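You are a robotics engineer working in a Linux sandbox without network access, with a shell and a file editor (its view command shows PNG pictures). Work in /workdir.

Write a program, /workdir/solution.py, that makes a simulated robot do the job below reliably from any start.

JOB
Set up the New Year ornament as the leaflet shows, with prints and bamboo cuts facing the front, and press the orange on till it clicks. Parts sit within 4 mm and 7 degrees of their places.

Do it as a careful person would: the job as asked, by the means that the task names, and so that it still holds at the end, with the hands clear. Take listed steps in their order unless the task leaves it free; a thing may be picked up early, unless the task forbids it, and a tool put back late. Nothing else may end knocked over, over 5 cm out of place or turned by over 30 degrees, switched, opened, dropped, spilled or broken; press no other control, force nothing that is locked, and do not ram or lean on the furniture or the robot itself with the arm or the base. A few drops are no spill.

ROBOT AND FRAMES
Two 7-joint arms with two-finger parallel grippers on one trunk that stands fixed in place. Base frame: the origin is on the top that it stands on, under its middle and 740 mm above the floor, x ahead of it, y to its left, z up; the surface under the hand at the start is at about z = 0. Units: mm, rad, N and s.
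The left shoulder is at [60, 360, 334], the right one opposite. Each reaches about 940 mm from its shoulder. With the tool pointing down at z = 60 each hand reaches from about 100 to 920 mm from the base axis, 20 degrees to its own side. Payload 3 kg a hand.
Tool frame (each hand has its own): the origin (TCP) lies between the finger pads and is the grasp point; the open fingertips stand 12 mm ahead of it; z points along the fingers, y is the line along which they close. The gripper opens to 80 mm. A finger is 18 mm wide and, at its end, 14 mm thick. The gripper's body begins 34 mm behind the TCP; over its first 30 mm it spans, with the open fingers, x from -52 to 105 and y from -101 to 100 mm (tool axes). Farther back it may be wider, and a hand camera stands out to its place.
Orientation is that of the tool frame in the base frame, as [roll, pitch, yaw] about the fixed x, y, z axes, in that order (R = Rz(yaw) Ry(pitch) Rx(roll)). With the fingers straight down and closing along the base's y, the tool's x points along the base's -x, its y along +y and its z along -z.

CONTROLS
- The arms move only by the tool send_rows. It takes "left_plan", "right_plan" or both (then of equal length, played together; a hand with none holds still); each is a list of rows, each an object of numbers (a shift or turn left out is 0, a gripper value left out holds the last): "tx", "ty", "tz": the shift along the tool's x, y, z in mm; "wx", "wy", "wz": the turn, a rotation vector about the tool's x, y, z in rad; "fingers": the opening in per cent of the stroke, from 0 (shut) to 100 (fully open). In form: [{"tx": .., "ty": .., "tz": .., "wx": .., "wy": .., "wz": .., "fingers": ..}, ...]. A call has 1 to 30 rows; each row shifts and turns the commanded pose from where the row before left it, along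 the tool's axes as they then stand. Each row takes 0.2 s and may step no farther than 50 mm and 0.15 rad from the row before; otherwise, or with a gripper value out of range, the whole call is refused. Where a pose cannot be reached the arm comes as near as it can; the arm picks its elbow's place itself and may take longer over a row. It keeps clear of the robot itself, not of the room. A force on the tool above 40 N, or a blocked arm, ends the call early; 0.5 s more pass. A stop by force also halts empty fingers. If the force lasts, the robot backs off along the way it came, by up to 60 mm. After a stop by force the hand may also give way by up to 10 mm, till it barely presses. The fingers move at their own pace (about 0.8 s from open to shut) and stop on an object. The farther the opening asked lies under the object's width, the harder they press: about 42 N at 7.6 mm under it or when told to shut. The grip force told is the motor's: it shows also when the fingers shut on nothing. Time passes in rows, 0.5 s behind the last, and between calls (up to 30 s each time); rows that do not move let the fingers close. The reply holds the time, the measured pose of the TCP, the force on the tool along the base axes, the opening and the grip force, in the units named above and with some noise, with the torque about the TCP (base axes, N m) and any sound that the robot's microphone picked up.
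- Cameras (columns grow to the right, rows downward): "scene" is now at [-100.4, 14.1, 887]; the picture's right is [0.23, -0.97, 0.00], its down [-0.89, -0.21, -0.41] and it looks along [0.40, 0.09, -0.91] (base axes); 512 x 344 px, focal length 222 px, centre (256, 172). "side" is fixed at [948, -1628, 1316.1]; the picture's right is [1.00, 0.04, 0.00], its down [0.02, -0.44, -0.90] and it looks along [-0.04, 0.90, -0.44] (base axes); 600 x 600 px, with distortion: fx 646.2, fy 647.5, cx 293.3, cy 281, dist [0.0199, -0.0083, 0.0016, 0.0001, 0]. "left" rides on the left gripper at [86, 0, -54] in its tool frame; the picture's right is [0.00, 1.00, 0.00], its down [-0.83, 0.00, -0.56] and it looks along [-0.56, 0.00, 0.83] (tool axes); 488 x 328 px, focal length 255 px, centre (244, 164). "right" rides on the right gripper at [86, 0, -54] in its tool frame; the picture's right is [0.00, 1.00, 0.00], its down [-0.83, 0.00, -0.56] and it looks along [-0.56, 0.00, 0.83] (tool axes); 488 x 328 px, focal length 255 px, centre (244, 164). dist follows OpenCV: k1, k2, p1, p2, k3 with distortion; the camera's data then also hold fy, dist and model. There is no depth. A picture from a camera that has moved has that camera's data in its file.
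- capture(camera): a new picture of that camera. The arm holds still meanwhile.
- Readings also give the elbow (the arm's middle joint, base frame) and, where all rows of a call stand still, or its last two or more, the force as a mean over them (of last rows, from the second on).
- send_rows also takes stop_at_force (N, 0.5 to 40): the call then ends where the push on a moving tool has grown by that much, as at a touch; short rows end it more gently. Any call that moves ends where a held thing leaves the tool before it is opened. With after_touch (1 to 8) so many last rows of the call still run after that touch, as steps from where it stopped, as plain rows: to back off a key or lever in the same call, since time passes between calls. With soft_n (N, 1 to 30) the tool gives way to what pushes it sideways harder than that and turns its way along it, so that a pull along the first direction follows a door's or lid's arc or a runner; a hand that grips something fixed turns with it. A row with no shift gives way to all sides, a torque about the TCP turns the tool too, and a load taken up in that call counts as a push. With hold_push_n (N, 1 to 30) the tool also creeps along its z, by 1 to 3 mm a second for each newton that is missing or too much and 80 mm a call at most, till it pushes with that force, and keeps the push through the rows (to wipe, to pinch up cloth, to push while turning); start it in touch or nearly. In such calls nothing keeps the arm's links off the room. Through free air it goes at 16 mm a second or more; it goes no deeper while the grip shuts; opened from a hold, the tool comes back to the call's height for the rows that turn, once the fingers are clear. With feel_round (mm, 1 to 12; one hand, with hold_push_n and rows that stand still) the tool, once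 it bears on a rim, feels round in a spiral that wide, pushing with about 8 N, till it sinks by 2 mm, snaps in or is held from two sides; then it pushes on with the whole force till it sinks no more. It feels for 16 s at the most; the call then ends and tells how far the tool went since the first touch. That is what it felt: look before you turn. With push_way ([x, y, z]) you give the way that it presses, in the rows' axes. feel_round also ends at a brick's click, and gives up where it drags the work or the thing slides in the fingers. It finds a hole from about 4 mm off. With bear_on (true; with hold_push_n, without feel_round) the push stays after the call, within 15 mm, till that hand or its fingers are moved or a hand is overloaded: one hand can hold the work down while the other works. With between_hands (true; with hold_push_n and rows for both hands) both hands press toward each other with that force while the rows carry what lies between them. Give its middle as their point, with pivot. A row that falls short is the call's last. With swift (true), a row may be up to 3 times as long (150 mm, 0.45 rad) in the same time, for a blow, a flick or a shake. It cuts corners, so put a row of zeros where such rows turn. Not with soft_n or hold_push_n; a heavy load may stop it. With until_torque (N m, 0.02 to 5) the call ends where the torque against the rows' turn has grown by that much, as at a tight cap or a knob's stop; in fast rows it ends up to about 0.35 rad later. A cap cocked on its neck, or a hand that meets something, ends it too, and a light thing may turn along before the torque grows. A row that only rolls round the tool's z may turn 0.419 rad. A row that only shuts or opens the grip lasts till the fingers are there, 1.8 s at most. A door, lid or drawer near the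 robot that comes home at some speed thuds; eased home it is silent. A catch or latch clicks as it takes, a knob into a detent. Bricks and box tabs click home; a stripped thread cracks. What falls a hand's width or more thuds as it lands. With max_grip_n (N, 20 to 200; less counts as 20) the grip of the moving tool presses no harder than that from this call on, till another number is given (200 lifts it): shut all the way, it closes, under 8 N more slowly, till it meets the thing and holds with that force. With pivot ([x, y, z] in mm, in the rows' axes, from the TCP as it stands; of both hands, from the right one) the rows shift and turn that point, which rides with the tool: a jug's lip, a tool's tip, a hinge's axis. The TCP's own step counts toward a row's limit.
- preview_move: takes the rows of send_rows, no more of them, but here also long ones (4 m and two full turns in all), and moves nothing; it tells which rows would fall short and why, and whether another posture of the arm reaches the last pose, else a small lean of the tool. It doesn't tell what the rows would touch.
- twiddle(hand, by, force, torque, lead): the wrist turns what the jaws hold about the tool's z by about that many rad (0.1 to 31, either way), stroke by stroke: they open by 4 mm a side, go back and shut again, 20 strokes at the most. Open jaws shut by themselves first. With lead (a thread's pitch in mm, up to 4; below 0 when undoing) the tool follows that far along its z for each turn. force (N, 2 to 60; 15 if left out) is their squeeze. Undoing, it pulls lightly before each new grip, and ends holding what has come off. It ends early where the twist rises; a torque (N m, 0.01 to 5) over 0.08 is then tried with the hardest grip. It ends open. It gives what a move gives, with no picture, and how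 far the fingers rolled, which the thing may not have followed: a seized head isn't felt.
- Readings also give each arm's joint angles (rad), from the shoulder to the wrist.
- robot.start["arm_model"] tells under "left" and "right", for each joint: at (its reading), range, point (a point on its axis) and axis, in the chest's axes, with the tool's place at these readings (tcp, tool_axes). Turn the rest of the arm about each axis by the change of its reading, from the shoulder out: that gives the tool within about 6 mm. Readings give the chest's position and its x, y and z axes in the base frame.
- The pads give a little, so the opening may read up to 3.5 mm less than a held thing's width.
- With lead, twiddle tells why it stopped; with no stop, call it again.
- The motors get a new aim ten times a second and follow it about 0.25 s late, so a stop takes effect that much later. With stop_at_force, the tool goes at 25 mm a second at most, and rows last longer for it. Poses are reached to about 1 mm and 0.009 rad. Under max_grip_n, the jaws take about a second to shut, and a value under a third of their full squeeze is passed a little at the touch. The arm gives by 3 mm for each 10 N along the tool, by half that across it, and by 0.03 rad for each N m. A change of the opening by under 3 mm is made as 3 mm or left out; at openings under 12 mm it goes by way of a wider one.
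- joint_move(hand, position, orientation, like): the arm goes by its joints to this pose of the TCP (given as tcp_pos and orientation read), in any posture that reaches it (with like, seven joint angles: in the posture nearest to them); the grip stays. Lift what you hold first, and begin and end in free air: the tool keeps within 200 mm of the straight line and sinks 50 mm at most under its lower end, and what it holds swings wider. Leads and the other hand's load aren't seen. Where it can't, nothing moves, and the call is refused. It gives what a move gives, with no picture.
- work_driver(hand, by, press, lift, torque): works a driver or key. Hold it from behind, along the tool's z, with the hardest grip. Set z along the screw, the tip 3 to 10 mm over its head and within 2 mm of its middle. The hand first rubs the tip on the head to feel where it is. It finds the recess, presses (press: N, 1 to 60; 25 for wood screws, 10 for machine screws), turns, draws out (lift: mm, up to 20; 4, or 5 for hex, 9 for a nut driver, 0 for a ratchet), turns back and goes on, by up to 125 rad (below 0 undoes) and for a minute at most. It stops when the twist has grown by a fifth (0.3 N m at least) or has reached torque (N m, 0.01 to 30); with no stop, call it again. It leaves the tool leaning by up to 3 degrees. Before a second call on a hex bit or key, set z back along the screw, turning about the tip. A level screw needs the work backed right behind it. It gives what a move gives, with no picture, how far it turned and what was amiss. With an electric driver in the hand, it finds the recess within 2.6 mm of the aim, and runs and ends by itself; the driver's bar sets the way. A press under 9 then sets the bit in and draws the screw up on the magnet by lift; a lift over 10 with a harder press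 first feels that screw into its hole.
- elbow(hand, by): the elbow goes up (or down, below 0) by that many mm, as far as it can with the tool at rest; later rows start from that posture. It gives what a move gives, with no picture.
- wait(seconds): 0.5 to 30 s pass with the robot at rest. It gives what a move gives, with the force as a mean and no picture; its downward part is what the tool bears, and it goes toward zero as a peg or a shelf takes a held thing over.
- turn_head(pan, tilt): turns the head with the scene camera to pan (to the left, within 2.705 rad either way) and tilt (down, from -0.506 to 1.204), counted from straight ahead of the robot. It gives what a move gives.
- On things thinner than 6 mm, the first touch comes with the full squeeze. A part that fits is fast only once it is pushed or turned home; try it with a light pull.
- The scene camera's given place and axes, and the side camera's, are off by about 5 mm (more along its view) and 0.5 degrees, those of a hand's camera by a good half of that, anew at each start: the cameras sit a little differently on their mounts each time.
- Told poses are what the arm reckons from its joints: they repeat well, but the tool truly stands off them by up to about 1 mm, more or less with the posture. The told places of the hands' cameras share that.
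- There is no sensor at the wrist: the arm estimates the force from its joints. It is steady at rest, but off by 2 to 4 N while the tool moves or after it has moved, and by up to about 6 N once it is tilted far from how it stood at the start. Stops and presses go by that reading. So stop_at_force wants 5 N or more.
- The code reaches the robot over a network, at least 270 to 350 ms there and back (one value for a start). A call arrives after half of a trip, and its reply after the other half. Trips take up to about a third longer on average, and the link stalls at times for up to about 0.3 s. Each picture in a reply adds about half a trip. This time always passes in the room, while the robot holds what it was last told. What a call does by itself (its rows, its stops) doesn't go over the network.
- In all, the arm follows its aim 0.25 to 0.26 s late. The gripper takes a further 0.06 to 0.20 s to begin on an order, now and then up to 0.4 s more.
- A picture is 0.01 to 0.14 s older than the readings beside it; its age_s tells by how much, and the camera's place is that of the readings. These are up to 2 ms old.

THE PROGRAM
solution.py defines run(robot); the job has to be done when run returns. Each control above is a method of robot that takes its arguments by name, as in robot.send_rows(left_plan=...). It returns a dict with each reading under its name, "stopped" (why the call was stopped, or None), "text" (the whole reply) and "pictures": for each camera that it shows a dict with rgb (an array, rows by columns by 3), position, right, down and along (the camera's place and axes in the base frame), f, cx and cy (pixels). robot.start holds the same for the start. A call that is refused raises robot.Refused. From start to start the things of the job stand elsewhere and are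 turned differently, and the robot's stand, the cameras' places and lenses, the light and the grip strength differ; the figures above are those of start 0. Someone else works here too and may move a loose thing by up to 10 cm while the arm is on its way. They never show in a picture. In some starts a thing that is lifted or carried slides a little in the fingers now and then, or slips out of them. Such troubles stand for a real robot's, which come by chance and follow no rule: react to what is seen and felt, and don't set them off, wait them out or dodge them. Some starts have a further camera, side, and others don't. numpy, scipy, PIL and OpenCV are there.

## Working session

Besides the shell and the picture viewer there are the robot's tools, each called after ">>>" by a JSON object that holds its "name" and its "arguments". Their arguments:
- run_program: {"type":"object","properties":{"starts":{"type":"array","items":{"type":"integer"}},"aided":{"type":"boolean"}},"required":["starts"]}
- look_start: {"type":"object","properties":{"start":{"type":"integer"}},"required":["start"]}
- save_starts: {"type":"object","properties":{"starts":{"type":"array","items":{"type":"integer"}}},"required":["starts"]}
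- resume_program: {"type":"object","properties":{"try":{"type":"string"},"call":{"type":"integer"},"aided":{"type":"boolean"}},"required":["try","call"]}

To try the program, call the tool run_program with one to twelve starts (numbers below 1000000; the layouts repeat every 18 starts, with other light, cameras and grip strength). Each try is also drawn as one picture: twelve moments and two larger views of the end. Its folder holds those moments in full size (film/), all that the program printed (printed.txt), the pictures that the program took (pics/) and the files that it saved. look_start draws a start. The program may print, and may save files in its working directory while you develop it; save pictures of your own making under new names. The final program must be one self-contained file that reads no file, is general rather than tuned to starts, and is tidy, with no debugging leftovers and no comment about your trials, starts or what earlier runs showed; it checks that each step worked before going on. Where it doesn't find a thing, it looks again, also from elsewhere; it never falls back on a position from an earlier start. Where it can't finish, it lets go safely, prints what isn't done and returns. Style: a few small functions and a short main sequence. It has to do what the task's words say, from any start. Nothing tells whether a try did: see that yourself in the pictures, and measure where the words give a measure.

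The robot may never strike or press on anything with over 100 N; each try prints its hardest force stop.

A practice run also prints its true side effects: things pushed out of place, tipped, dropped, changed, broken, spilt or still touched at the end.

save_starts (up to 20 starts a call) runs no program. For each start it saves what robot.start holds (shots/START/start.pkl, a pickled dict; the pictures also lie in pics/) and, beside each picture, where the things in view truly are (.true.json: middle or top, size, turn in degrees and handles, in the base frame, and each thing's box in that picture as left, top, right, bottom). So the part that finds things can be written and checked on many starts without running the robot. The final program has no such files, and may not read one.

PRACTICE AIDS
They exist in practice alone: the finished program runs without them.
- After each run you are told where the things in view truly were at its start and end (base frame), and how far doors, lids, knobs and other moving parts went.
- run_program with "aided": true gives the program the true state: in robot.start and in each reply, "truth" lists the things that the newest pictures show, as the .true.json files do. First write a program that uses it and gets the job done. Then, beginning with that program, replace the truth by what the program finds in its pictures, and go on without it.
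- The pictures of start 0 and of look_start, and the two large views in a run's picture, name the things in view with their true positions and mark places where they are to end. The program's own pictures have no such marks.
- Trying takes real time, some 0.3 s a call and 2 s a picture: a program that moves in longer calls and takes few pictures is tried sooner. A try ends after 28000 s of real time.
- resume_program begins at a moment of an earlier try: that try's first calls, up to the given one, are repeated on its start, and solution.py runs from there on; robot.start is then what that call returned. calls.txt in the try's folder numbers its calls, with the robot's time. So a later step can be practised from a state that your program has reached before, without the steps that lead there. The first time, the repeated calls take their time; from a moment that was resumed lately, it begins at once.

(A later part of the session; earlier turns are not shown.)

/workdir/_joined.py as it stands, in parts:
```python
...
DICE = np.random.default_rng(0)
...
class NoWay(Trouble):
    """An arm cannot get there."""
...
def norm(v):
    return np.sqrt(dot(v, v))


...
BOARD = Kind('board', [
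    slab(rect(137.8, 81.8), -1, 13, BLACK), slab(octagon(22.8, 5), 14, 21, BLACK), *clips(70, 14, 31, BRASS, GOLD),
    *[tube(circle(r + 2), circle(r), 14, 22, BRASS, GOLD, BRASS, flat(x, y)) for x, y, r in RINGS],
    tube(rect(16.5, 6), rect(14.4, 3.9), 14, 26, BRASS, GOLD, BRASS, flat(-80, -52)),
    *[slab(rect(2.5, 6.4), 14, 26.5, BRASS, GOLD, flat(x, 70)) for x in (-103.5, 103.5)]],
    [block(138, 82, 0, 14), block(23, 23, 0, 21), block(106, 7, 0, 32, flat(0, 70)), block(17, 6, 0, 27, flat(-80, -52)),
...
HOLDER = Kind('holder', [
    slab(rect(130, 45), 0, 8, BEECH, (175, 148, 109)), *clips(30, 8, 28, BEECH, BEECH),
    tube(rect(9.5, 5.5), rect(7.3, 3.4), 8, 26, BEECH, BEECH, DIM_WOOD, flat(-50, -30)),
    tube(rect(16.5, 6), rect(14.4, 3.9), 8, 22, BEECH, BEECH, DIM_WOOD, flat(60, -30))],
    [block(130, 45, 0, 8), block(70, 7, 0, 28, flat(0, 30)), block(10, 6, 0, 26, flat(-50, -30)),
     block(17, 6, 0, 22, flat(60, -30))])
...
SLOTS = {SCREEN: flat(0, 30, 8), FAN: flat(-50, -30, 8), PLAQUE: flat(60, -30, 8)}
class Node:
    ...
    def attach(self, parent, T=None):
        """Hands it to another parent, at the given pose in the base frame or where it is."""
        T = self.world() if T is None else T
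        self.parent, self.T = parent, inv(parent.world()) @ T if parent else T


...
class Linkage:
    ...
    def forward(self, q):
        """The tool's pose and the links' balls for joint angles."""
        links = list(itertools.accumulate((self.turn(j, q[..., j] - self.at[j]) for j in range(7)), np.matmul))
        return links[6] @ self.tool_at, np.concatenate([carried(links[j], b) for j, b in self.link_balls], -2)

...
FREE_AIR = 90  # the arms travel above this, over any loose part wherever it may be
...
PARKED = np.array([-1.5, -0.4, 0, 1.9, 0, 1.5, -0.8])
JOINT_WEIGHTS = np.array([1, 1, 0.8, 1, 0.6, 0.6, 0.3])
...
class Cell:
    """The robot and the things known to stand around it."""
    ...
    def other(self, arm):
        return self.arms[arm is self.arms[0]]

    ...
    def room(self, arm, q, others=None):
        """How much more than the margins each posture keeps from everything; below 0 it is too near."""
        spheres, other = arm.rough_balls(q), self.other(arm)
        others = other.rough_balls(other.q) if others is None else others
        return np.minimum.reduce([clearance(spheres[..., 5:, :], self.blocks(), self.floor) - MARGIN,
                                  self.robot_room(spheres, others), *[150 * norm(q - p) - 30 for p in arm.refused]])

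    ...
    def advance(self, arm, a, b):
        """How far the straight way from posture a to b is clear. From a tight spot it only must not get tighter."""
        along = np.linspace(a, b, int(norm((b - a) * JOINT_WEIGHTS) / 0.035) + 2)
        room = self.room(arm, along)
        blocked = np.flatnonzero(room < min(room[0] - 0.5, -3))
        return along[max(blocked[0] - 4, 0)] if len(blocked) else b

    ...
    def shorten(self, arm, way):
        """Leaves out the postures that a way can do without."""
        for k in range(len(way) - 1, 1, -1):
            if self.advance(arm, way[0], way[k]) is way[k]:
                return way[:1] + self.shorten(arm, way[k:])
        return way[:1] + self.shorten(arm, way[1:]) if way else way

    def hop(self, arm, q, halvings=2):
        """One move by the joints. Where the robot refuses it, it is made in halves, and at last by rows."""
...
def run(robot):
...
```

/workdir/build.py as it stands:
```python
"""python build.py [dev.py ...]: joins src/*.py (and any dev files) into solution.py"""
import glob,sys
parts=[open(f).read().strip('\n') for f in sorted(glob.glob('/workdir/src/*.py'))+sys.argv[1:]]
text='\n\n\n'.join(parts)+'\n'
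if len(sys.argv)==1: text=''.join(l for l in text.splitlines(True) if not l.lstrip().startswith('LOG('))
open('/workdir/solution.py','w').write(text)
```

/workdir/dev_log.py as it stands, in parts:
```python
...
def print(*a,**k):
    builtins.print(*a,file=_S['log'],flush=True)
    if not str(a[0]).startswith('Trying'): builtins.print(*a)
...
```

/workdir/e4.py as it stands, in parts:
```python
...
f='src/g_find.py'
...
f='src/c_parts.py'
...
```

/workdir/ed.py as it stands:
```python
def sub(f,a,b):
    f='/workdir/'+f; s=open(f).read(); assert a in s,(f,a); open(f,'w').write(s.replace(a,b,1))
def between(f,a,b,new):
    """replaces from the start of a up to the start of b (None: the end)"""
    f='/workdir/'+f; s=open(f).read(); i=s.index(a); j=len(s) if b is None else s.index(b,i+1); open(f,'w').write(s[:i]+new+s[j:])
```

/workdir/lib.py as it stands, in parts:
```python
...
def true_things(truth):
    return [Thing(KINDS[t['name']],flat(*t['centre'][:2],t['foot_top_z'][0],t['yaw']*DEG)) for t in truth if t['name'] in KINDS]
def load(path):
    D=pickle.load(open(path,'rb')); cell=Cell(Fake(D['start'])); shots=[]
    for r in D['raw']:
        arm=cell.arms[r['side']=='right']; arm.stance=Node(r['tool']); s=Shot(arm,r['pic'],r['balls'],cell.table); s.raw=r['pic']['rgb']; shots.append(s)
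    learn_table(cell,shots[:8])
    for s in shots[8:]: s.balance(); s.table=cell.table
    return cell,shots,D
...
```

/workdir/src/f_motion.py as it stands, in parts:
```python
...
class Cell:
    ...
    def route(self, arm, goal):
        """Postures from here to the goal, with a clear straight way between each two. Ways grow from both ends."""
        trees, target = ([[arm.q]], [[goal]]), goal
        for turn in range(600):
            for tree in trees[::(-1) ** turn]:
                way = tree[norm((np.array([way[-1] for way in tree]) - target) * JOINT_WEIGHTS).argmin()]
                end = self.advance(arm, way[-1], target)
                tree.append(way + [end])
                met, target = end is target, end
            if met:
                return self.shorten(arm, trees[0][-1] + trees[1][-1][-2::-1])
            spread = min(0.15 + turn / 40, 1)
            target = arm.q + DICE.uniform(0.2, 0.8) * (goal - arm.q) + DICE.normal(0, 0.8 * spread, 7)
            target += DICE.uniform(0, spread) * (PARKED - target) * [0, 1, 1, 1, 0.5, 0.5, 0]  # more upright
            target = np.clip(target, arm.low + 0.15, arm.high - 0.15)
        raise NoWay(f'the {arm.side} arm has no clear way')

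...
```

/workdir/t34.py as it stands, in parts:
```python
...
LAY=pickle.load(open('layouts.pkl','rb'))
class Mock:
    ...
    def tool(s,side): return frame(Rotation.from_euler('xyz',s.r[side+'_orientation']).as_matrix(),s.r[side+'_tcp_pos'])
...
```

```bash
cd /workdir && export OMP_NUM_THREADS=1 OPENBLAS_NUM_THREADS=1 && rm -f routes/*; cat > t69.py <<'E'
from t34 import *
_r=S.Cell.route
def route(self,arm,goal):
    try: return _r(self,arm,goal)
    except NoWay:
        print('   NOWAY',arm.side,'load',arm.load and arm.load.name,'q',arm.q,'room %.1f'%self.room(arm,arm.q),'goal',goal,'room %.1f'%self.room(arm,goal),'other',self.other(arm).q,[f.name for f in traceback.extract_stack()[-6:-1]],flush=True); raise
S.Cell.route=route
for n in [int(a) for a in sys.argv[1:] if a[0]!='-']:
    robot=Mock(pickle.load(open(f'shots/{n}/start.pkl','rb'))); t0=time.time()
    def survey(cell):
        robot.cell=cell; cell.things=true_things(LAY[n%18]); cell.floor=FREE_AIR
        cell.board,cell.holder=[[t for t in cell.things if t.kind is k][0] for k in(BOARD,HOLDER)]
        for t in cell.things:
            if t.kind in SLOTS: t.attach(cell.holder)
        for a in cell.arms: cell.hop(a,PARKED)
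    S.survey=survey; print('layout',n,flush=True)
    try: S.run(robot)
    except Exception: traceback.print_exc()
    print('   %d moves, %.0f s'%(robot.n,time.time()-t0),flush=True)
E
(timeout 400 python t69.py 17 0 -v > o2.txt 2>&1 &) ; timeout 400 python t69.py 7 -v | grep -v "^Trying again"; sleep 30; grep -v "^Trying again" o2.txt
```

```text
layout 7
   board gripped right 45.6 of 45.6 pitch 0 cost 15
   None shift from [166. 121.] -84 to [276. 121.] -84 force [0. 0. 0.]
   foot gripped right 54.0 of 54.0 pitch 0 cost 4
   screen gripped left 4.0 of 4.0 pitch 10 cost 4
   tray gripped left 3.0 of 3.0 pitch 50 cost 17
   large mochi gripped right 58.0 of 58.0 pitch -10 cost 7
   fan gripped left 3.0 of 3.0 pitch 10 cost 3
   small mochi gripped right 46.0 of 46.0 pitch -20 cost 9
   orange gripped right 30.0 of 30.0 pitch -10 cost 9
   tub gripped left 34.0 of 34.0 pitch -30 cost 10
   tub gripped left 34.0 of 34.0 pitch -20 cost 6
   bamboo gripped left 19.5 of 19.5 pitch 50 cost 11
   NOWAY left load bamboo q [0.41 0.69 0.78 1.87 0.57 0.83 1.15] room 4.0 goal [-1.6   0.63  1.21  2.84 -2.49 -0.41 -2.49] room 3.7 other [-1.5 -0.4  0.   1.9  0.   1.5 -0.8] ['set_up', 'move', 'put', 'hover', 'travel']
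   None TROUBLE no clear way
   bamboo gripped left 19.5 of 19.5 pitch 50 cost 7
   barrel gripped left 32.0 of 32.0 pitch 30 cost 7
   plaque gripped right 26.0 of 26.0 pitch 10 cost 10
   380 moves, 77 s
layout 17
   foot gripped right 54.0 of 54.0 pitch 10 cost 4
   screen gripped left 4.0 of 4.0 pitch 10 cost 3
   tray gripped right 3.0 of 3.0 pitch 0 cost 10
   large mochi gripped right 58.0 of 58.0 pitch 0 cost 7
   fan gripped left 3.0 of 3.0 pitch 10 cost 3
   small mochi gripped right 46.0 of 46.0 pitch -20 cost 8
   orange gripped right 30.0 of 30.0 pitch -10 cost 9
   tub gripped right 34.0 of 34.0 pitch -30 cost 8
   tub gripped left 34.0 of 34.0 pitch 50 cost 8
   bamboo gripped left 19.6 of 19.6 pitch 40 cost 10
   NOWAY left load None q [-2.43 -1.27 -1.95  0.96 -0.96  1.69 -2.61] room 9.1 goal [ 1.12  1.07 -0.    0.91  0.46  1.91  0.57] room 15.5 other [-1.5 -0.4  0.   1.9  0.   1.5 -0.8] ['move', 'take', 'seize', 'seize', 'travel']
   None TROUBLE no clear way
   NOWAY left load None q [-2.43 -1.27 -1.95  0.96 -0.96  1.69 -2.61] room 9.1 goal [ 0.95  0.65  0.34  1.64 -0.18  0.98 -2.49] room 4.1 other [-1.5 -0.4  0.   1.9  0.   1.5 -0.8] ['choose', 'study', 'look', 'aim_camera', 'travel']
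Trying another view, as no clear way.
   NOWAY left load None q [-2.43 -1.27 -1.95  0.96 -0.96  1.69 -2.61] room 9.1 goal [ 0.91  0.69  0.4   1.5  -0.22  1.09 -2.49] room 11.5 other [-1.5 -0.4  0.   1.9  0.   1.5 -0.8] ['choose', 'study', 'look', 'aim_camera', 'travel']
Trying another view, as no clear way.
   bamboo gripped left 20.3 of 20.3 pitch 50 cost 9
   barrel gripped left 32.0 of 32.0 pitch -10 cost 7
   plaque gripped right 26.0 of 26.0 pitch -20 cost 7
   378 moves, 75 s
layout 0
```

```bash
cd /workdir && export OMP_NUM_THREADS=1 OPENBLAS_NUM_THREADS=1 && rm -f routes/*; (timeout 570 python t34.py 7 17 0 25 35 18 -r > o2.txt 2>&1 &) ; timeout 570 python t34.py 4 5 6 13 12 22 23 24 -r | grep -c Trying; grep -c Trying o2.txt; ls routes | wc -l; grep -l "routes/" t*.py
```

```text
9
19
466
t34.py
t50.py
t51.py
t55.py
```

```bash
cd /workdir; cat t55.py; ls routes | wc -l; ps aux | grep t34 | grep -v grep | wc -l
```

```text
import sys
exec(open('t34.py').read().split("for n in [int(a)")[0])
_pp=S.plan_place
def plan_place(cell,arm,goal):
    try: return _pp(cell,arm,goal)
    except NoWay:
        tools=(goal@inv(arm.load.T))[None]; bl=blocks_with(cell,arm.load,goal)
        print('   goal',goal[:3,3],arm.side,'room',hand_room(tools,np.array([arm.span]),SPARE_TO_LEAVE,bl),'tilt',tools[0,2,2],postures_over(cell,arm,tools,0,1.5),'h',headroom(cell,tools,arm.rough_hand()),headroom(cell,tools,ROUGH_HAND),headroom(cell,goal[None],bulk(arm.load)))
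        raise
S.plan_place=plan_place
def route(self,arm,goal):
    try: return _route(self,arm,goal)
    except NoWay:
        print('   route',[f.name for f in traceback.extract_stack()[-6:-1]],arm.side,arm.load and arm.load.name,'from',arm.tool[:3,3],arm.q,self.room(arm,arm.q),'to',arm.forward(goal)[0][:3,3],goal,self.room(arm,goal),'other',self.other(arm).q)
        r,self.robot=self.robot,None; pickle.dump((self,arm.side,goal,True),open('routes/f%d_%d.pkl'%(n,r.n),'wb')); self.robot=r
        raise
S.Cell.route=route
exec("for n in [int(a)"+open('t34.py').read().split("for n in [int(a)")[1])
466
0
```

```bash
cd /workdir && export OMP_NUM_THREADS=1 OPENBLAS_NUM_THREADS=1 && cat > t70.py <<'E'
from t34 import *
cases=[pickle.load(open(f,'rb'))+(f,) for f in sorted(glob.glob('routes/*.pkl'))]
hard=[c for c in cases if c[3]]
def old(self,arm,goal): return _route0(self,arm,goal)
import t34; _route0=t34._route
def make(mode,N=600):
  def route(self,arm,goal):
    trees, target = ([[arm.q]], [[goal]]), goal
    for turn in range(N):
        for tree in trees[::(-1) ** turn]:
            way = tree[norm((np.array([way[-1] for way in tree]) - target) * JOINT_WEIGHTS).argmin()]
            end = self.advance(arm, way[-1], target)
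            tree.append(way + [end])
            met, target = end is target, end
        if met: return turn
        spread = min(0.15 + turn / 40, 1)
        if mode=='old' or mode in('mix','mix2') and turn%4<2:
            target = arm.q + DICE.uniform(0.2, 0.8) * (goal - arm.q) + DICE.normal(0, 0.8 * spread, 7)
            target += DICE.uniform(0, spread) * (PARKED - target) * [0, 1, 1, 1, 0.5, 0.5, 0]
        elif mode in('mix','grow'):
            tree=trees[(turn+1)%2]; target=tree[DICE.integers(len(tree))][-1]+DICE.normal(0,0.6*spread,7)
        elif mode=='mix2':
            target=np.where(DICE.random(7)<.5,arm.q,goal)+DICE.normal(0,0.5*spread,7)
            target += DICE.uniform(0, spread) * (PARKED - target) * [0, 1, 1, 1, 0.5, 0.5, 0]
        elif mode=='up':
            target = arm.q + DICE.uniform(0, 1, 7) * (goal - arm.q) + DICE.normal(0, 0.6 * spread, 7)
            target += DICE.uniform(0, spread) * ([0,0,0,1.2,0,1.5,0] - target) * [0, 1, 0, 1, 0, 0.5, 0]
        elif mode=='free':
            T = arm.q + DICE.uniform(0, 1, (12,7)) * (goal - arm.q) + DICE.normal(0, 0.8 * spread, (12,7))
            T=np.clip(T, arm.low + 0.15, arm.high - 0.15); target=T[np.minimum(self.room(arm,T),20).argmax()]
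        target = np.clip(target, arm.low + 0.15, arm.high - 0.15)
    return -1
  return route
print(len(cases),len(hard))
for mode in sys.argv[1:]:
    t0=time.time(); r=make(mode,300); out=[]
    for cell,side,goal,_,f in hard:
        out.append(r(cell,cell.arms[side=='right'],goal))
    print(mode,out,'%.0fs'%(time.time()-t0),flush=True)
E
(timeout 560 python t70.py free mix2 > o2.txt 2>&1 &); timeout 560 python t70.py up mix old; cat o2.txt
```

```text
466 13
up [-1, -1, -1, -1, -1, -1, -1, -1, -1, -1, -1, -1, -1] 42s
mix [251, 144, 71, -1, -1, -1, 85, 75, 68, -1, -1, -1, 100] 25s
old [-1, -1, -1, -1, -1, -1, -1, -1, -1, -1, -1, -1, -1] 44s
466 13
free [-1, -1, 229, 174, -1, -1, -1, 144, 172, 104, -1, -1, -1] 47s
mix2 [-1, -1, 28, -1, -1, -1, -1, -1, -1, -1, -1, -1, -1] 40s
```

```bash
cd /workdir && export OMP_NUM_THREADS=1 OPENBLAS_NUM_THREADS=1 && cat >> t70.py <<'E'
if len(sys.argv)==1:
  for cell,side,goal,_,f in hard:
    arm=cell.arms[side=='right']
    print(f[7:-4],side,arm.load and arm.load.name,arm.q,arm.tool[:3,3].round(),'%.0f'%cell.room(arm,arm.q),'->',goal,arm.forward(goal)[0][:3,3].round(),'%.0f'%cell.room(arm,goal),abs(cell.other(arm).q-PARKED).max().round(1))
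  print(arm.low,arm.high)
E
python t70.py; (timeout 300 python t70.py grow > o2.txt 2>&1); cat o2.txt
```

```text
466 13
12_299 right None [ 0.88  0.11  0.63  2.52 -0.91  1.2  -0.49] [203.  -0. 189.] -13 -> [-1.5 -0.4  0.   1.9  0.   1.5 -0.8] [  92. -805.  574.] 32 1.5
13_310 left None [-1.5 -0.4  0.   1.9  0.   1.5 -0.8] [ 92. 805. 574.] 32 -> [-2.05  0.29 -2.36  2.86  2.64 -0.52 -1.2 ] [121. 138. 189.] 13 2.7
17_238 left bamboo [ 1.34  0.76 -0.3   1.63 -0.48  0.15 -2.25] [ 413. -346.  176.] 4 -> [-1.35  0.55  1.76  2.79 -2.25  0.4  -1.31] [377. 109. 176.] 4 0.0
18_275 right None [ 0.15  1.05  1.49  2.14 -1.18  1.59 -3.2 ] [162. 122. 165.] 3 -> [-1.5 -0.4  0.   1.9  0.   1.5 -0.8] [  92. -805.  574.] 32 2.3
22_308 right None [-1.5 -0.4  0.   1.9  0.   1.5 -0.8] [  91. -805.  574.] 32 -> [ 0.38 -0.76  1.02  2.87 -2.6  -0.52 -2.61] [ 126. -139.  188.] 10 2.6
24_297 right None [-1.5 -0.4  0.   1.9  0.   1.5 -0.8] [  92. -805.  574.] 32 -> [-0.61 -0.6   1.87  2.29  0.19  0.71  1.51] [269. 124. 184.] 6 2.8
25_267 left bamboo [0.41 0.69 0.78 1.87 0.57 0.83 1.15] [ 252. -255.  176.] 4 -> [-1.6   0.63  1.21  2.84 -2.49 -0.41 -2.49] [285. 223. 176.] 4 0.0
25_268 left bamboo [0.41 0.69 0.78 1.87 0.57 0.83 1.15] [ 252. -255.  176.] 4 -> [ 1.47 -1.11 -1.45  2.83  2.51 -0.41 -0.84] [285. 222. 176.] 4 0.0
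35_262 left None [-2.43 -1.26 -1.96  0.96 -0.95  1.68 -2.61] [ 283. -325.  170.] 9 -> [ 0.75  0.72  0.6   1.63 -0.39  1.02 -2.37] [ 267. -277.  151.] 4 0.0
35_263 left None [-2.48 -0.95 -2.35  1.35 -0.48  1.31 -2.37] [ 281. -288.  144.] 24 -> [ 1.35  0.7  -0.2   1.35  0.19  1.2  -2.72] [ 307. -310.  212.] 16 0.0
4_306 right None [-1.5 -0.4  0.   1.9  0.   1.5 -0.8] [  92. -805.  574.] 32 -> [ 0.38 -0.76  1.02  2.87 -2.6  -0.51 -2.61] [ 126. -140.  188.] 10 2.6
6_293 right None [-1.5 -0.4  0.   1.9  0.   1.5 -0.8] [  92. -805.  574.] 32 -> [-0.61 -0.6   1.87  2.29  0.19  0.71  1.51] [270. 124. 183.] 6 2.8
7_265 left bamboo [0.41 0.69 0.78 1.87 0.57 0.83 1.15] [ 252. -255.  176.] 4 -> [-1.6   0.63  1.21  2.84 -2.49 -0.41 -2.49] [285. 222. 176.] 4 0.0
[-2.86 -1.73 -2.86  0.1  -2.86 -0.58 -3.65] [2.86 1.73 2.86 3.04 2.86 3.12 2.08]
466 13
grow [47, 62, 37, 99, -1, -1, 110, 85, 105, 175, 77, -1, 37] 17s
```

```bash
cd /workdir && export OMP_NUM_THREADS=1 OPENBLAS_NUM_THREADS=1 && cat > t71.py <<'E'
from t34 import *
cases=[pickle.load(open(f,'rb'))+(f,) for f in sorted(glob.glob('routes/*.pkl'))]
def make(mode,N=900):
  def route(self,arm,goal):
    trees, target = ([[arm.q]], [[goal]]), goal
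    for turn in range(N):
        for tree in trees[::(-1) ** turn]:
            way = tree[norm((np.array([way[-1] for way in tree]) - target) * JOINT_WEIGHTS).argmin()]
            end = self.advance(arm, way[-1], target)
            tree.append(way + [end])
            met, target = end is target, end
        if met: return self.shorten(arm, trees[0][-1] + trees[1][-1][-2::-1])
        spread = min(0.15 + turn / 40, 1)
        if mode=='old' or mode=='then' and (turn<30 or turn%3==0):
            target = arm.q + DICE.uniform(0.2, 0.8) * (goal - arm.q) + DICE.normal(0, 0.8 * spread, 7)
            target += DICE.uniform(0, spread) * (PARKED - target) * [0, 1, 1, 1, 0.5, 0.5, 0]
        else:
            target=tree[DICE.integers(len(tree))][-1]+DICE.normal(0,0.6*spread,7)
        target = np.clip(target, arm.low + 0.15, arm.high - 0.15)
  return route
for mode in sys.argv[1:]:
  for hard in (0,1,1):
    t0=time.time(); r=make(mode); L=[]; H=[]; fail=0
    for cell,side,goal,h,f in cases:
        if h!=hard: continue
        arm=cell.arms[side=='right']; w=r(cell,arm,goal)
        if w is None: fail+=1; continue
        d=np.diff(w,axis=0)*JOINT_WEIGHTS; L.append(norm(d).sum()); H.append((abs(d).max(1)//0.7+1).sum())
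    print(mode,hard,'fail',fail,'len %.2f hops %.1f'%(np.mean(L),np.mean(H)),'%.0fs'%(time.time()-t0),flush=True)
    if mode=='old': break
E
(timeout 560 python t71.py then > o2.txt 2>&1 &); timeout 560 python t71.py grow old; cat o2.txt
```

```text
grow 0 fail 0 len 2.97 hops 4.4 146s
grow 1 fail 2 len 5.34 hops 7.5 30s
grow 1 fail 2 len 5.25 hops 7.3 35s
old 0 fail 6 len 2.93 hops 4.2 327s
then 0 fail 0 len 2.97 hops 4.3 164s
then 1 fail 2 len 5.44 hops 7.6 52s
then 1 fail 2 len 5.88 hops 7.8 46s
```

```bash
cd /workdir && export OMP_NUM_THREADS=1 OPENBLAS_NUM_THREADS=1 && python - <<'E'
from ed import *
between('src/f_motion.py','''            spread = min(0.15 + turn / 40, 1)''','''        raise NoWay(f'the {arm.side} arm has no clear way')''','''            target = tree[DICE.integers(len(tree))][-1] + DICE.normal(0, min(0.1 + turn / 60, 0.6), 7)
            target = np.clip(target, arm.low + 0.15, arm.high - 0.15)
''')
sub('src/f_motion.py','range(600)','range(900)')
E
(timeout 570 python t69.py 17 0 12 35 > o2.txt 2>&1 &) ; timeout 570 python t69.py 7 25 43 4 6 13 | grep -v "^Trying again" | cut -c1-220; sleep 45; grep -v "^Trying again" o2.txt | cut -c1-220; python build.py dev_log.py
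```

```text
layout 7
   None shift from [166. 121.] -84 to [276. 121.] -84 force [0. 0. 0.]
   395 moves, 57 s
layout 25
   None shift from [166. 121.] -84 to [276. 121.] -84 force [0. 0. 0.]
   384 moves, 56 s
layout 43
   None shift from [166. 121.] -84 to [276. 121.] -84 force [0. 0. 0.]
   394 moves, 60 s
layout 4
   370 moves, 51 s
layout 6
   NOWAY right load None q [-1.5 -0.4  0.   1.9  0.   1.5 -0.8] room 32.0 goal [-0.61 -0.6   1.87  2.29  0.19  0.71  1.51] room 6.0 other [ 1.28  0.38 -0.42  2.07 -0.34  1.46 -0.49] ['put', 'hover', 'bring_watcher', 'aim
Trying another view, as no clear way.
   377 moves, 59 s
layout 13
   360 moves, 48 s
layout 17
   376 moves, 50 s
layout 0
   None shift from [237. 103.] 134 to [262. 103.] 159 force [0. 0. 0.]
   bamboo aside to [440. 400.]
   439 moves, 111 s
layout 12
   None shift from [254. -71.] -6 to [292.11 -49.  ] -18 force [0. 0. 0.]
   bamboo aside to [360. 160.]
   425 moves, 141 s
layout 35
   372 moves, 49 s
```

>>> {"name": "run_program", "arguments": {"starts": [58,60,61,63,64,66,68,69,71,72,74,77], "aided": false}}

```text
start 58: the program ran to its end; ended at 1895 s after 983 calls; force stops 0; side effects: none; picture: runs/025_start58/film.png
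truly, at the start (base frame, mm): lacquer board middle [353.0, 9.0, 16.0], turned -87.0 degrees; offering stand foot middle [506.0, 79.0, 22.0], turned -170.0 degrees; offering tray middle [195.0, 221.0, 15.0], turned 91.0 degrees; large mochi middle [372.0, 398.0, 17.0], turned 150.0 degrees; small mochi middle [192.0, 66.0, 15.0], turned -141.0 degrees; straw tub middle [164.0, -22.0, 17.0], turned -158.0 degrees; straw tub middle [233.0, -364.0, 17.0], turned 155.0 degrees; bamboo bundle middle [446.0, -254.0, 50.0], turned -94.0 degrees; sake barrel middle [392.0, -361.0, 18.0], turned -64.0 degrees; gold screen middle [579.0, -315.0, 71.0], turned -78.0 degrees; red fan middle [510.0, -279.0, 61.0], turned -78.0 degrees; greeting plaque middle [533.0, -387.0, 41.0], turned -78.0 degrees; toy orange middle [445.0, 335.0, 12.0], turned -91.0 degrees; leaflet middle [671.0, 174.0, 133.0], turned -87.0 degrees; ornament holder middle [550.0, -322.0, 14.0], turned -78.0 degrees
truly, at the end (base frame, mm): lacquer board middle [353.0, 9.0, 16.0], turned -87.0 degrees; offering stand foot middle [353.0, 9.0, 36.0], turned -87.0 degrees; offering tray middle [354.0, 9.0, 65.0], turned -87.0 degrees; large mochi middle [350.0, 9.0, 79.0], turned 113.0 degrees; small mochi middle [350.0, 9.0, 102.0], turned 16.0 degrees; straw tub middle [376.0, -89.0, 31.0], turned -50.0 degrees; bamboo bundle middle [377.0, -89.0, 69.0], turned -87.0 degrees; straw tub middle [365.0, 111.0, 31.0], turned -119.0 degrees; bamboo bundle middle [365.0, 110.0, 69.0], turned -86.0 degrees; sake barrel middle [307.0, -74.0, 32.0], turned -85.0 degrees; gold screen middle [426.0, 13.0, 77.0], turned -87.0 degrees; red fan middle [392.0, 11.0, 115.0], turned -87.0 degrees; greeting plaque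 middle [297.0, 86.0, 47.0], turned -87.0 degrees; toy orange middle [350.0, 9.0, 121.0], turned -120.0 degrees

start 60: the program ran to its end; ended at 1558 s after 798 calls; force stops 0; side effects: none; picture: runs/025_start60/film.png
truly, at the start (base frame, mm): lacquer board middle [377.0, 174.0, 16.0], turned -86.0 degrees; offering stand foot middle [506.0, 522.0, 22.0], turned -122.0 degrees; offering tray middle [331.0, 576.0, 15.0], turned 15.0 degrees; large mochi middle [532.0, 59.0, 17.0], turned -12.0 degrees; straw tub middle [150.0, 169.0, 17.0], turned 74.0 degrees; bamboo bundle middle [279.0, -7.0, 50.0], turned -77.0 degrees; straw tub middle [214.0, 248.0, 17.0], turned 172.0 degrees; bamboo bundle middle [274.0, -56.0, 50.0], turned -151.0 degrees; sake barrel middle [540.0, -135.0, 18.0], turned 100.0 degrees; gold screen middle [469.0, -139.0, 71.0], turned -92.0 degrees; red fan middle [411.0, -86.0, 61.0], turned -92.0 degrees; greeting plaque middle [406.0, -196.0, 41.0], turned -92.0 degrees; toy orange middle [516.0, 340.0, 12.0], turned 47.0 degrees; leaflet middle [711.0, 379.0, 133.0], turned -92.0 degrees; ornament holder middle [439.0, -137.0, 14.0], turned -92.0 degrees
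truly, at the end (base frame, mm): lacquer board middle [377.0, 174.0, 16.0], turned -86.0 degrees; offering stand foot middle [377.0, 175.0, 36.0], turned 4.0 degrees; offering tray middle [377.0, 175.0, 65.0], turned -86.0 degrees; large mochi middle [373.0, 174.0, 79.0], turned -67.0 degrees; small mochi middle [374.0, 174.0, 102.0], turned 37.0 degrees; straw tub middle [402.0, 75.0, 31.0], turned -44.0 degrees; bamboo bundle middle [389.0, 276.0, 69.0], turned -88.0 degrees; straw tub middle [389.0, 275.0, 31.0], turned -72.0 degrees; bamboo bundle middle [402.0, 75.0, 69.0], turned -86.0 degrees; sake barrel middle [333.0, 91.0, 32.0], turned -84.0 degrees; gold screen middle [445.0, 179.0, 77.0], turned -86.0 degrees; red fan middle [416.0, 178.0, 115.0], turned -86.0 degrees; greeting plaque middle [320.0, 251.0, 47.0], turned -86.0 degrees; toy orange middle [374.0, 174.0, 121.0], turned 168.0 degrees

start 61: the program ran to its end; ended at 2341 s after 1167 calls; force stops 0; side effects: none; picture: runs/025_start61/film.png
truly, at the start (base frame, mm): lacquer board middle [166.0, 121.0, 16.0], turned -85.0 degrees; offering stand foot middle [466.0, 154.0, 22.0], turned -58.0 degrees; offering tray middle [214.0, 490.0, 15.0], turned 96.0 degrees; large mochi middle [446.0, 266.0, 17.0], turned -87.0 degrees; small mochi middle [335.0, 302.0, 15.0], turned 165.0 degrees; straw tub middle [62.0, -177.0, 17.0], turned 149.0 degrees; bamboo bundle middle [231.0, -65.0, 50.0], turned -49.0 degrees; straw tub middle [151.0, -222.0, 17.0], turned 111.0 degrees; bamboo bundle middle [251.0, -254.0, 50.0], turned -151.0 degrees; sake barrel middle [316.0, -51.0, 18.0], turned -114.0 degrees; gold screen middle [456.0, -226.0, 71.0], turned -73.0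 degrees; red fan middle [384.0, -196.0, 61.0], turned -73.0 degrees; greeting plaque middle [417.0, -301.0, 41.0], turned -73.0 degrees; leaflet middle [653.0, 215.0, 133.0], turned -94.0 degrees; ornament holder middle [428.0, -235.0, 14.0], turned -73.0 degrees
truly, at the end (base frame, mm): lacquer board middle [275.0, 121.0, 16.0], turned -84.0 degrees; offering stand foot middle [276.0, 122.0, 36.0], turned -84.0 degrees; offering tray middle [276.0, 122.0, 65.0], turned -84.0 degrees; large mochi middle [271.0, 122.0, 79.0], turned -56.0 degrees; small mochi middle [272.0, 121.0, 102.0], turned -46.0 degrees; straw tub middle [303.0, 23.0, 31.0], turned 7.0 degrees; bamboo bundle middle [282.0, 223.0, 69.0], turned -83.0 degrees; straw tub middle [282.0, 223.0, 31.0], turned 16.0 degrees; bamboo bundle middle [303.0, 23.0, 69.0], turned -83.0 degrees; sake barrel middle [234.0, 37.0, 32.0], turned -84.0 degrees; gold screen middle [345.0, 127.0, 77.0], turned -84.0 degrees; red fan middle [313.0, 126.0, 115.0], turned -84.0 degrees; greeting plaque middle [216.0, 196.0, 47.0], turned -84.0 degrees; toy orange middle [272.0, 121.0, 121.0], turned 63.0 degrees

start 63: the program ran to its end; ended at 1472 s after 791 calls; force stops 0; side effects: none; picture: runs/025_start63/film.png
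truly, at the start (base frame, mm): lacquer board middle [372.0, 83.0, 16.0], turned -95.0 degrees; offering stand foot middle [408.0, 307.0, 22.0], turned 36.0 degrees; offering tray middle [294.0, 426.0, 15.0], turned -108.0 degrees; large mochi middle [176.0, 218.0, 17.0], turned 171.0 degrees; small mochi middle [520.0, 82.0, 15.0], turned -13.0 degrees; straw tub middle [543.0, -4.0, 17.0], turned 116.0 degrees; bamboo bundle middle [405.0, -104.0, 50.0], turned -94.0 degrees; straw tub middle [157.0, 40.0, 17.0], turned 147.0 degrees; bamboo bundle middle [399.0, -237.0, 50.0], turned -141.0 degrees; sake barrel middle [353.0, -120.0, 18.0], turned -119.0 degrees; gold screen middle [586.0, -219.0, 71.0], turned -79.0 degrees; red fan middle [517.0, -181.0, 61.0], turned -79.0 degrees; greeting plaque middle [538.0, -289.0, 41.0], turned -79.0 degrees; toy orange middle [538.0, 243.0, 12.0], turned 75.0 degrees; leaflet middle [688.0, 298.0, 133.0], turned -90.0 degrees; ornament holder middle [556.0, -225.0, 14.0], turned -79.0 degrees
truly, at the end (base frame, mm): lacquer board middle [372.0, 83.0, 16.0], turned -95.0 degrees; offering stand foot middle [372.0, 83.0, 36.0], turned -5.0 degrees; offering tray middle [372.0, 83.0, 65.0], turned -95.0 degrees; large mochi middle [367.0, 84.0, 79.0], turned 39.0 degrees; small mochi middle [368.0, 85.0, 102.0], turned -178.0 degrees; straw tub middle [400.0, 181.0, 31.0], turned -157.0 degrees; bamboo bundle middle [381.0, -19.0, 69.0], turned -96.0 degrees; straw tub middle [381.0, -19.0, 31.0], turned 3.0 degrees; bamboo bundle middle [400.0, 181.0, 69.0], turned -95.0 degrees; sake barrel middle [314.0, 8.0, 32.0], turned -95.0 degrees; gold screen middle [442.0, 76.0, 77.0], turned -95.0 degrees; red fan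 middle [409.0, 79.0, 115.0], turned -95.0 degrees; greeting plaque middle [328.0, 167.0, 47.0], turned -95.0 degrees; toy orange middle [368.0, 85.0, 121.0], turned 73.0 degrees

start 64: the program ran to its end; ended at 1391 s after 719 calls; force stops 0; side effects: none; picture: runs/025_start64/film.png
truly, at the start (base frame, mm): lacquer board middle [358.0, 68.0, 16.0], turned -19.0 degrees; offering stand foot middle [353.0, 278.0, 22.0], turned 171.0 degrees; offering tray middle [191.0, 521.0, 15.0], turned 166.0 degrees; large mochi middle [256.0, 257.0, 17.0], turned 129.0 degrees; small mochi middle [515.0, 283.0, 15.0], turned 34.0 degrees; straw tub middle [115.0, -174.0, 17.0], turned -88.0 degrees; bamboo bundle middle [329.0, -115.0, 50.0], turned -100.0 degrees; straw tub middle [201.0, -214.0, 17.0], turned 130.0 degrees; bamboo bundle middle [307.0, -180.0, 50.0], turned -163.0 degrees; sake barrel middle [575.0, -216.0, 18.0], turned 107.0 degrees; gold screen middle [482.0, -252.0, 71.0], turned -86.0 degrees; red fan middle [419.0, -206.0, 61.0], turned -86.0 degrees; greeting plaque middle [426.0, -316.0, 41.0], turned -86.0 degrees; toy orange middle [442.0, 400.0, 12.0], turned -79.0 degrees; ornament holder middle [452.0, -254.0, 14.0], turned -86.0 degrees; leaflet middle [683.0, 308.0, 133.0], turned -90.0 degrees
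truly, at the end (base frame, mm): lacquer board middle [358.0, 68.0, 16.0], turned -19.0 degrees; offering stand foot middle [358.0, 69.0, 36.0], turned 71.0 degrees; offering tray middle [359.0, 68.0, 65.0], turned -19.0 degrees; large mochi middle [357.0, 64.0, 79.0], turned 138.0 degrees; small mochi middle [357.0, 64.0, 102.0], turned 74.0 degrees; straw tub middle [458.0, 53.0, 31.0], turned -157.0 degrees; bamboo bundle middle [270.0, 118.0, 69.0], turned -20.0 degrees; straw tub middle [270.0, 118.0, 31.0], turned -41.0 degrees; bamboo bundle middle [459.0, 53.0, 69.0], turned -20.0 degrees; sake barrel middle [417.0, -5.0, 32.0], turned -16.0 degrees; gold screen middle [382.0, 134.0, 77.0], turned -19.0 degrees; red fan middle [370.0, 102.0, 115.0], turned -19.0 degrees; greeting plaque middle [266.0, 46.0, 47.0], turned -19.0 degrees; toy orange middle [357.0, 64.0, 121.0], turned 171.0 degrees

start 66: the program ran to its end; ended at 1668 s after 881 calls; force stops 0; side effects: none; picture: runs/025_start66/film.png
truly, at the start (base frame, mm): lacquer board middle [254.0, -71.0, 16.0], turned -6.0 degrees; offering stand foot middle [312.0, 96.0, 22.0], turned -30.0 degrees; offering tray middle [472.0, 391.0, 15.0], turned -35.0 degrees; large mochi middle [219.0, 293.0, 17.0], turned -119.0 degrees; small mochi middle [214.0, 101.0, 15.0], turned -134.0 degrees; straw tub middle [548.0, -237.0, 17.0], turned 55.0 degrees; bamboo bundle middle [379.0, -247.0, 50.0], turned -99.0 degrees; straw tub middle [159.0, -235.0, 17.0], turned -160.0 degrees; bamboo bundle middle [311.0, -265.0, 50.0], turned -137.0 degrees; sake barrel middle [561.0, -299.0, 18.0], turned -38.0 degrees; gold screen middle [490.0, -320.0, 71.0], turned -90.0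 degrees; red fan middle [430.0, -270.0, 61.0], turned -90.0 degrees; greeting plaque middle [430.0, -380.0, 41.0], turned -90.0 degrees; leaflet middle [586.0, 78.0, 133.0], turned -102.0 degrees; ornament holder middle [460.0, -320.0, 14.0], turned -90.0 degrees
truly, at the end (base frame, mm): lacquer board middle [293.0, -49.0, 16.0], turned -17.0 degrees; offering stand foot middle [293.0, -49.0, 36.0], turned -17.0 degrees; offering tray middle [294.0, -49.0, 65.0], turned -17.0 degrees; large mochi middle [292.0, -53.0, 79.0], turned -164.0 degrees; small mochi middle [292.0, -52.0, 102.0], turned 97.0 degrees; straw tub middle [203.0, -3.0, 31.0], turned -57.0 degrees; bamboo bundle middle [203.0, -2.0, 69.0], turned -18.0 degrees; straw tub middle [394.0, -61.0, 31.0], turned 70.0 degrees; bamboo bundle middle [395.0, -61.0, 69.0], turned -17.0 degrees; sake barrel middle [355.0, -120.0, 32.0], turned -16.0 degrees; gold screen middle [314.0, 18.0, 77.0], turned -17.0 degrees; red fan middle [305.0, -12.0, 115.0], turned -17.0 degrees; greeting plaque middle [201.0, -75.0, 47.0], turned -17.0 degrees; toy orange middle [292.0, -52.0, 121.0], turned 33.0 degrees

start 68: the program ran to its end; ended at 2744 s after 1293 calls; force stops 0; side effects: none; picture: runs/025_start68/film.png
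truly, at the start (base frame, mm): lacquer board middle [357.0, -122.0, 16.0], turned 8.0 degrees; offering stand foot middle [200.0, 58.0, 22.0], turned 104.0 degrees; offering tray middle [418.0, 266.0, 15.0], turned -113.0 degrees; large mochi middle [511.0, 96.0, 17.0], turned -157.0 degrees; small mochi middle [249.0, 211.0, 15.0], turned 32.0 degrees; straw tub middle [203.0, -354.0, 17.0], turned 108.0 degrees; bamboo bundle middle [300.0, -344.0, 50.0], turned -29.0 degrees; straw tub middle [260.0, -544.0, 17.0], turned -3.0 degrees; bamboo bundle middle [275.0, -409.0, 50.0], turned -140.0 degrees; sake barrel middle [181.0, -544.0, 18.0], turned 143.0 degrees; gold screen middle [488.0, -381.0, 71.0], turned -98.0 degrees; red fan middle [435.0, -323.0, 61.0], turned -98.0 degrees; greeting plaque middle [420.0, -432.0, 41.0], turned -98.0 degrees; toy orange middle [307.0, 67.0, 12.0], turned -58.0 degrees; leaflet middle [702.0, 88.0, 133.0], turned -89.0 degrees; ornament holder middle [458.0, -377.0, 14.0], turned -98.0 degrees
truly, at the end (base frame, mm): lacquer board middle [357.0, -122.0, 16.0], turned 8.0 degrees; offering stand foot middle [358.0, -122.0, 36.0], turned 98.0 degrees; offering tray middle [358.0, -121.0, 65.0], turned 8.0 degrees; large mochi middle [359.0, -126.0, 79.0], turned 84.0 degrees; small mochi middle [359.0, -126.0, 102.0], turned -71.0 degrees; straw tub middle [455.0, -90.0, 31.0], turned 76.0 degrees; bamboo bundle middle [455.0, -90.0, 69.0], turned 7.0 degrees; straw tub middle [256.0, -118.0, 31.0], turned -119.0 degrees; bamboo bundle middle [256.0, -118.0, 69.0], turned 8.0 degrees; sake barrel middle [443.0, -161.0, 32.0], turned 10.0 degrees; gold screen middle [347.0, -52.0, 77.0], turned 8.0 degrees; red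 fan middle [353.0, -83.0, 115.0], turned 8.0 degrees; greeting plaque middle [668.0, -102.0, 6.0], turned -58.0 degrees; toy orange middle [359.0, -126.0, 121.0], turned -52.0 degrees
Not done, as no hand has room for the plaque: plaque

start 69: the program ran to its end; ended at 1442 s after 753 calls; force stops 0; side effects: none; picture: runs/025_start69/film.png
truly, at the start (base frame, mm): lacquer board middle [320.0, 130.0, 16.0], turned -90.0 degrees; offering stand foot middle [259.0, 329.0, 22.0], turned -177.0 degrees; offering tray middle [307.0, 603.0, 15.0], turned 138.0 degrees; large mochi middle [466.0, 192.0, 17.0], turned -35.0 degrees; small mochi middle [463.0, 580.0, 15.0], turned -173.0 degrees; straw tub middle [230.0, -271.0, 17.0], turned 6.0 degrees; bamboo bundle middle [331.0, -82.0, 50.0], turned -88.0 degrees; straw tub middle [186.0, 132.0, 17.0], turned -46.0 degrees; bamboo bundle middle [397.0, -155.0, 50.0], turned -97.0 degrees; sake barrel middle [185.0, -11.0, 18.0], turned -171.0 degrees; gold screen middle [503.0, -168.0, 71.0], turned -91.0 degrees; red fan middle [444.0, -117.0, 61.0], turned -91.0 degrees; greeting plaque middle [442.0, -227.0, 41.0], turned -91.0 degrees; toy orange middle [381.0, 342.0, 12.0], turned -165.0 degrees; leaflet middle [634.0, 353.0, 133.0], turned -86.0 degrees; ornament holder middle [473.0, -167.0, 14.0], turned -91.0 degrees
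truly, at the end (base frame, mm): lacquer board middle [320.0, 130.0, 16.0], turned -90.0 degrees; offering stand foot middle [321.0, 130.0, 36.0], turned 180.0 degrees; offering tray middle [320.0, 130.0, 65.0], turned -90.0 degrees; large mochi middle [316.0, 131.0, 79.0], turned 144.0 degrees; small mochi middle [316.0, 131.0, 102.0], turned -66.0 degrees; straw tub middle [338.0, 30.0, 31.0], turned -112.0 degrees; bamboo bundle middle [338.0, 29.0, 69.0], turned -91.0 degrees; straw tub middle [338.0, 229.0, 31.0], turned -138.0 degrees; bamboo bundle middle [337.0, 229.0, 69.0], turned -89.0 degrees; sake barrel middle [270.0, 50.0, 32.0], turned -88.0 degrees; gold screen middle [390.0, 131.0, 77.0], turned -90.0 degrees; red fan middle [359.0, 130.0, 115.0], turned -90.0 degrees; greeting plaque middle [268.0, 210.0, 47.0], turned -90.0 degrees; toy orange middle [316.0, 131.0, 121.0], turned 117.0 degrees

start 71: the program ran to its end; ended at 1682 s after 879 calls; force stops 0; side effects: none; picture: runs/025_start71/film.png
truly, at the start (base frame, mm): lacquer board middle [353.0, 12.0, 16.0], turned -94.0 degrees; offering stand foot middle [540.0, -51.0, 22.0], turned -125.0 degrees; offering tray middle [501.0, 324.0, 15.0], turned 105.0 degrees; large mochi middle [139.0, 168.0, 17.0], turned -64.0 degrees; small mochi middle [521.0, 53.0, 15.0], turned -51.0 degrees; straw tub middle [273.0, -323.0, 17.0], turned -2.0 degrees; bamboo bundle middle [244.0, -257.0, 50.0], turned -41.0 degrees; straw tub middle [231.0, -416.0, 17.0], turned 146.0 degrees; bamboo bundle middle [414.0, -345.0, 50.0], turned -103.0 degrees; sake barrel middle [151.0, 24.0, 18.0], turned 114.0 degrees; gold screen middle [565.0, -241.0, 71.0], turned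 -80.0 degrees; red fan middle [497.0, -202.0, 61.0], turned -80.0 degrees; greeting plaque middle [516.0, -310.0, 41.0], turned -80.0 degrees; toy orange middle [371.0, 318.0, 12.0], turned -45.0 degrees; leaflet middle [710.0, 145.0, 133.0], turned -93.0 degrees; ornament holder middle [535.0, -246.0, 14.0], turned -80.0 degrees
truly, at the end (base frame, mm): lacquer board middle [353.0, 12.0, 16.0], turned -94.0 degrees; offering stand foot middle [353.0, 13.0, 36.0], turned 176.0 degrees; offering tray middle [354.0, 12.0, 65.0], turned -94.0 degrees; large mochi middle [349.0, 13.0, 79.0], turned -175.0 degrees; small mochi middle [349.0, 13.0, 102.0], turned 72.0 degrees; straw tub middle [378.0, 110.0, 31.0], turned 143.0 degrees; bamboo bundle middle [364.0, -90.0, 69.0], turned -94.0 degrees; straw tub middle [363.0, -90.0, 31.0], turned 14.0 degrees; bamboo bundle middle [377.0, 110.0, 69.0], turned -94.0 degrees; sake barrel middle [297.0, -65.0, 32.0], turned -98.0 degrees; gold screen middle [423.0, 7.0, 77.0], turned -94.0 degrees; red fan middle [391.0, 9.0, 115.0], turned -94.0 degrees; greeting plaque middle [307.0, 96.0, 47.0], turned -94.0 degrees; toy orange middle [349.0, 13.0, 121.0], turned -114.0 degrees

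start 72: the program ran to its end; ended at 1605 s after 869 calls; force stops 0; side effects: none; picture: runs/025_start72/film.png
truly, at the start (base frame, mm): lacquer board middle [237.0, 103.0, 16.0], turned 134.0 degrees; offering stand foot middle [373.0, 465.0, 22.0], turned -117.0 degrees; offering tray middle [219.0, 346.0, 15.0], turned 119.0 degrees; large mochi middle [464.0, 295.0, 17.0], turned -24.0 degrees; small mochi middle [248.0, 544.0, 15.0], turned -31.0 degrees; straw tub middle [586.0, -82.0, 17.0], turned -31.0 degrees; bamboo bundle middle [274.0, -147.0, 50.0], turned -79.0 degrees; straw tub middle [298.0, -339.0, 17.0], turned -119.0 degrees; bamboo bundle middle [233.0, -220.0, 50.0], turned -162.0 degrees; sake barrel middle [577.0, -204.0, 18.0], turned 145.0 degrees; gold screen middle [486.0, -228.0, 71.0], turned -87.0 degrees; red fan middle [423.0, -181.0, 61.0], turned -87.0 degrees; greeting plaque middle [429.0, -291.0, 41.0], turned -87.0 degrees; toy orange middle [440.0, 376.0, 12.0], turned -154.0 degrees; leaflet middle [677.0, 204.0, 133.0], turned -102.0 degrees; ornament holder middle [456.0, -230.0, 14.0], turned -87.0 degrees
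truly, at the end (base frame, mm): lacquer board middle [249.0, 83.0, 16.0], turned 109.0 degrees; offering stand foot middle [249.0, 83.0, 36.0], turned -161.0 degrees; offering tray middle [249.0, 84.0, 65.0], turned 109.0 degrees; large mochi middle [254.0, 85.0, 79.0], turned 38.0 degrees; small mochi middle [253.0, 85.0, 102.0], turned -59.0 degrees; straw tub middle [264.0, -17.0, 31.0], turned -7.0 degrees; bamboo bundle middle [264.0, -18.0, 69.0], turned 108.0 degrees; straw tub middle [199.0, 171.0, 31.0], turned -42.0 degrees; bamboo bundle middle [199.0, 171.0, 69.0], turned 109.0 degrees; sake barrel middle [270.0, 175.0, 32.0], turned 110.0 degrees; gold screen middle [179.0, 60.0, 77.0], turned 109.0 degrees; red fan middle [213.0, 72.0, 115.0], turned 109.0 degrees; greeting plaque middle [324.0, 25.0, 47.0], turned 109.0 degrees; toy orange middle [253.0, 85.0, 121.0], turned -4.0 degrees

start 74: the program ran to its end; ended at 1695 s after 842 calls; force stops 0; side effects: none; picture: runs/025_start74/film.png
truly, at the start (base frame, mm): lacquer board middle [421.0, -51.0, 16.0], turned -84.0 degrees; offering stand foot middle [236.0, -64.0, 22.0], turned -5.0 degrees; offering tray middle [116.0, 150.0, 15.0], turned -7.0 degrees; large mochi middle [452.0, 185.0, 17.0], turned -74.0 degrees; small mochi middle [381.0, 338.0, 15.0], turned -171.0 degrees; straw tub middle [136.0, -43.0, 17.0], turned -42.0 degrees; bamboo bundle middle [252.0, -367.0, 50.0], turned -58.0 degrees; straw tub middle [346.0, -317.0, 17.0], turned -119.0 degrees; bamboo bundle middle [350.0, -401.0, 50.0], turned -155.0 degrees; sake barrel middle [215.0, -213.0, 18.0], turned 167.0 degrees; gold screen middle [506.0, -455.0, 71.0], turned -76.0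 degrees; red fan middle [436.0, -421.0, 61.0], turned -76.0 degrees; greeting plaque middle [462.0, -528.0, 41.0], turned -76.0 degrees; toy orange middle [297.0, 148.0, 12.0], turned 141.0 degrees; leaflet middle [675.0, -51.0, 133.0], turned -103.0 degrees; ornament holder middle [477.0, -462.0, 14.0], turned -76.0 degrees
truly, at the end (base frame, mm): lacquer board middle [421.0, -51.0, 16.0], turned -84.0 degrees; offering stand foot middle [437.0, -101.0, 36.0], turned 11.0 degrees; offering tray middle [437.0, -101.0, 65.0], turned -77.0 degrees; large mochi middle [433.0, -103.0, 79.0], turned -135.0 degrees; small mochi middle [433.0, -103.0, 102.0], turned 98.0 degrees; straw tub middle [183.0, 36.0, 17.0], turned -8.0 degrees; bamboo bundle middle [252.0, -367.0, 50.0], turned -58.0 degrees; straw tub middle [429.0, 50.0, 31.0], turned -64.0 degrees; bamboo bundle middle [350.0, -401.0, 50.0], turned -155.0 degrees; sake barrel middle [215.0, -213.0, 18.0], turned 167.0 degrees; gold screen middle [494.0, -44.0, 77.0], turned -84.0 degrees; red fan middle [476.0, -90.0, 115.0], turned -77.0 degrees; greeting plaque middle [462.0, -527.0, 41.0], turned -77.0 degrees; toy orange middle [433.0, -103.0, 121.0], turned -66.0 degrees
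Not done, as the hand has no room to set the tub there: tub, bamboo, bamboo, barrel, plaque

start 77: the program ran to its end; ended at 1487 s after 766 calls; force stops 0; side effects: none; picture: runs/025_start77/film.png
truly, at the start (base frame, mm): lacquer board middle [324.0, -8.0, 16.0], turned -176.0 degrees; offering stand foot middle [169.0, 168.0, 22.0], turned 64.0 degrees; offering tray middle [471.0, 459.0, 15.0], turned -174.0 degrees; large mochi middle [260.0, 241.0, 17.0], turned -11.0 degrees; small mochi middle [330.0, 474.0, 15.0], turned 23.0 degrees; straw tub middle [255.0, -370.0, 17.0], turned 30.0 degrees; bamboo bundle middle [299.0, -151.0, 50.0], turned -63.0 degrees; straw tub middle [258.0, -210.0, 17.0], turned 136.0 degrees; bamboo bundle middle [312.0, -245.0, 50.0], turned -164.0 degrees; sake barrel middle [75.0, -72.0, 18.0], turned -105.0 degrees; gold screen middle [479.0, -311.0, 71.0], turned -101.0 degrees; red fan middle [429.0, -251.0, 61.0], turned -101.0 degrees; greeting plaque middle [409.0, -359.0, 41.0], turned -101.0 degrees; toy orange middle [360.0, 172.0, 12.0], turned -106.0 degrees; leaflet middle [627.0, 109.0, 133.0], turned -93.0 degrees; ornament holder middle [450.0, -306.0, 14.0], turned -101.0 degrees
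truly, at the end (base frame, mm): lacquer board middle [324.0, -8.0, 16.0], turned -176.0 degrees; offering stand foot middle [325.0, -8.0, 36.0], turned 4.0 degrees; offering tray middle [325.0, -8.0, 65.0], turned -176.0 degrees; large mochi middle [326.0, -3.0, 79.0], turned 166.0 degrees; small mochi middle [326.0, -4.0, 102.0], turned 54.0 degrees; straw tub middle [425.0, -19.0, 31.0], turned 19.0 degrees; bamboo bundle middle [226.0, -33.0, 69.0], turned -176.0 degrees; straw tub middle [226.0, -33.0, 31.0], turned 112.0 degrees; bamboo bundle middle [426.0, -19.0, 69.0], turned -175.0 degrees; sake barrel middle [241.0, 36.0, 32.0], turned -177.0 degrees; gold screen middle [329.0, -78.0, 77.0], turned -176.0 degrees; red fan middle [327.0, -46.0, 115.0], turned -176.0 degrees; greeting plaque middle [401.0, 49.0, 47.0], turned -176.0 degrees; toy orange middle [326.0, -4.0, 121.0], turned -32.0 degrees
```

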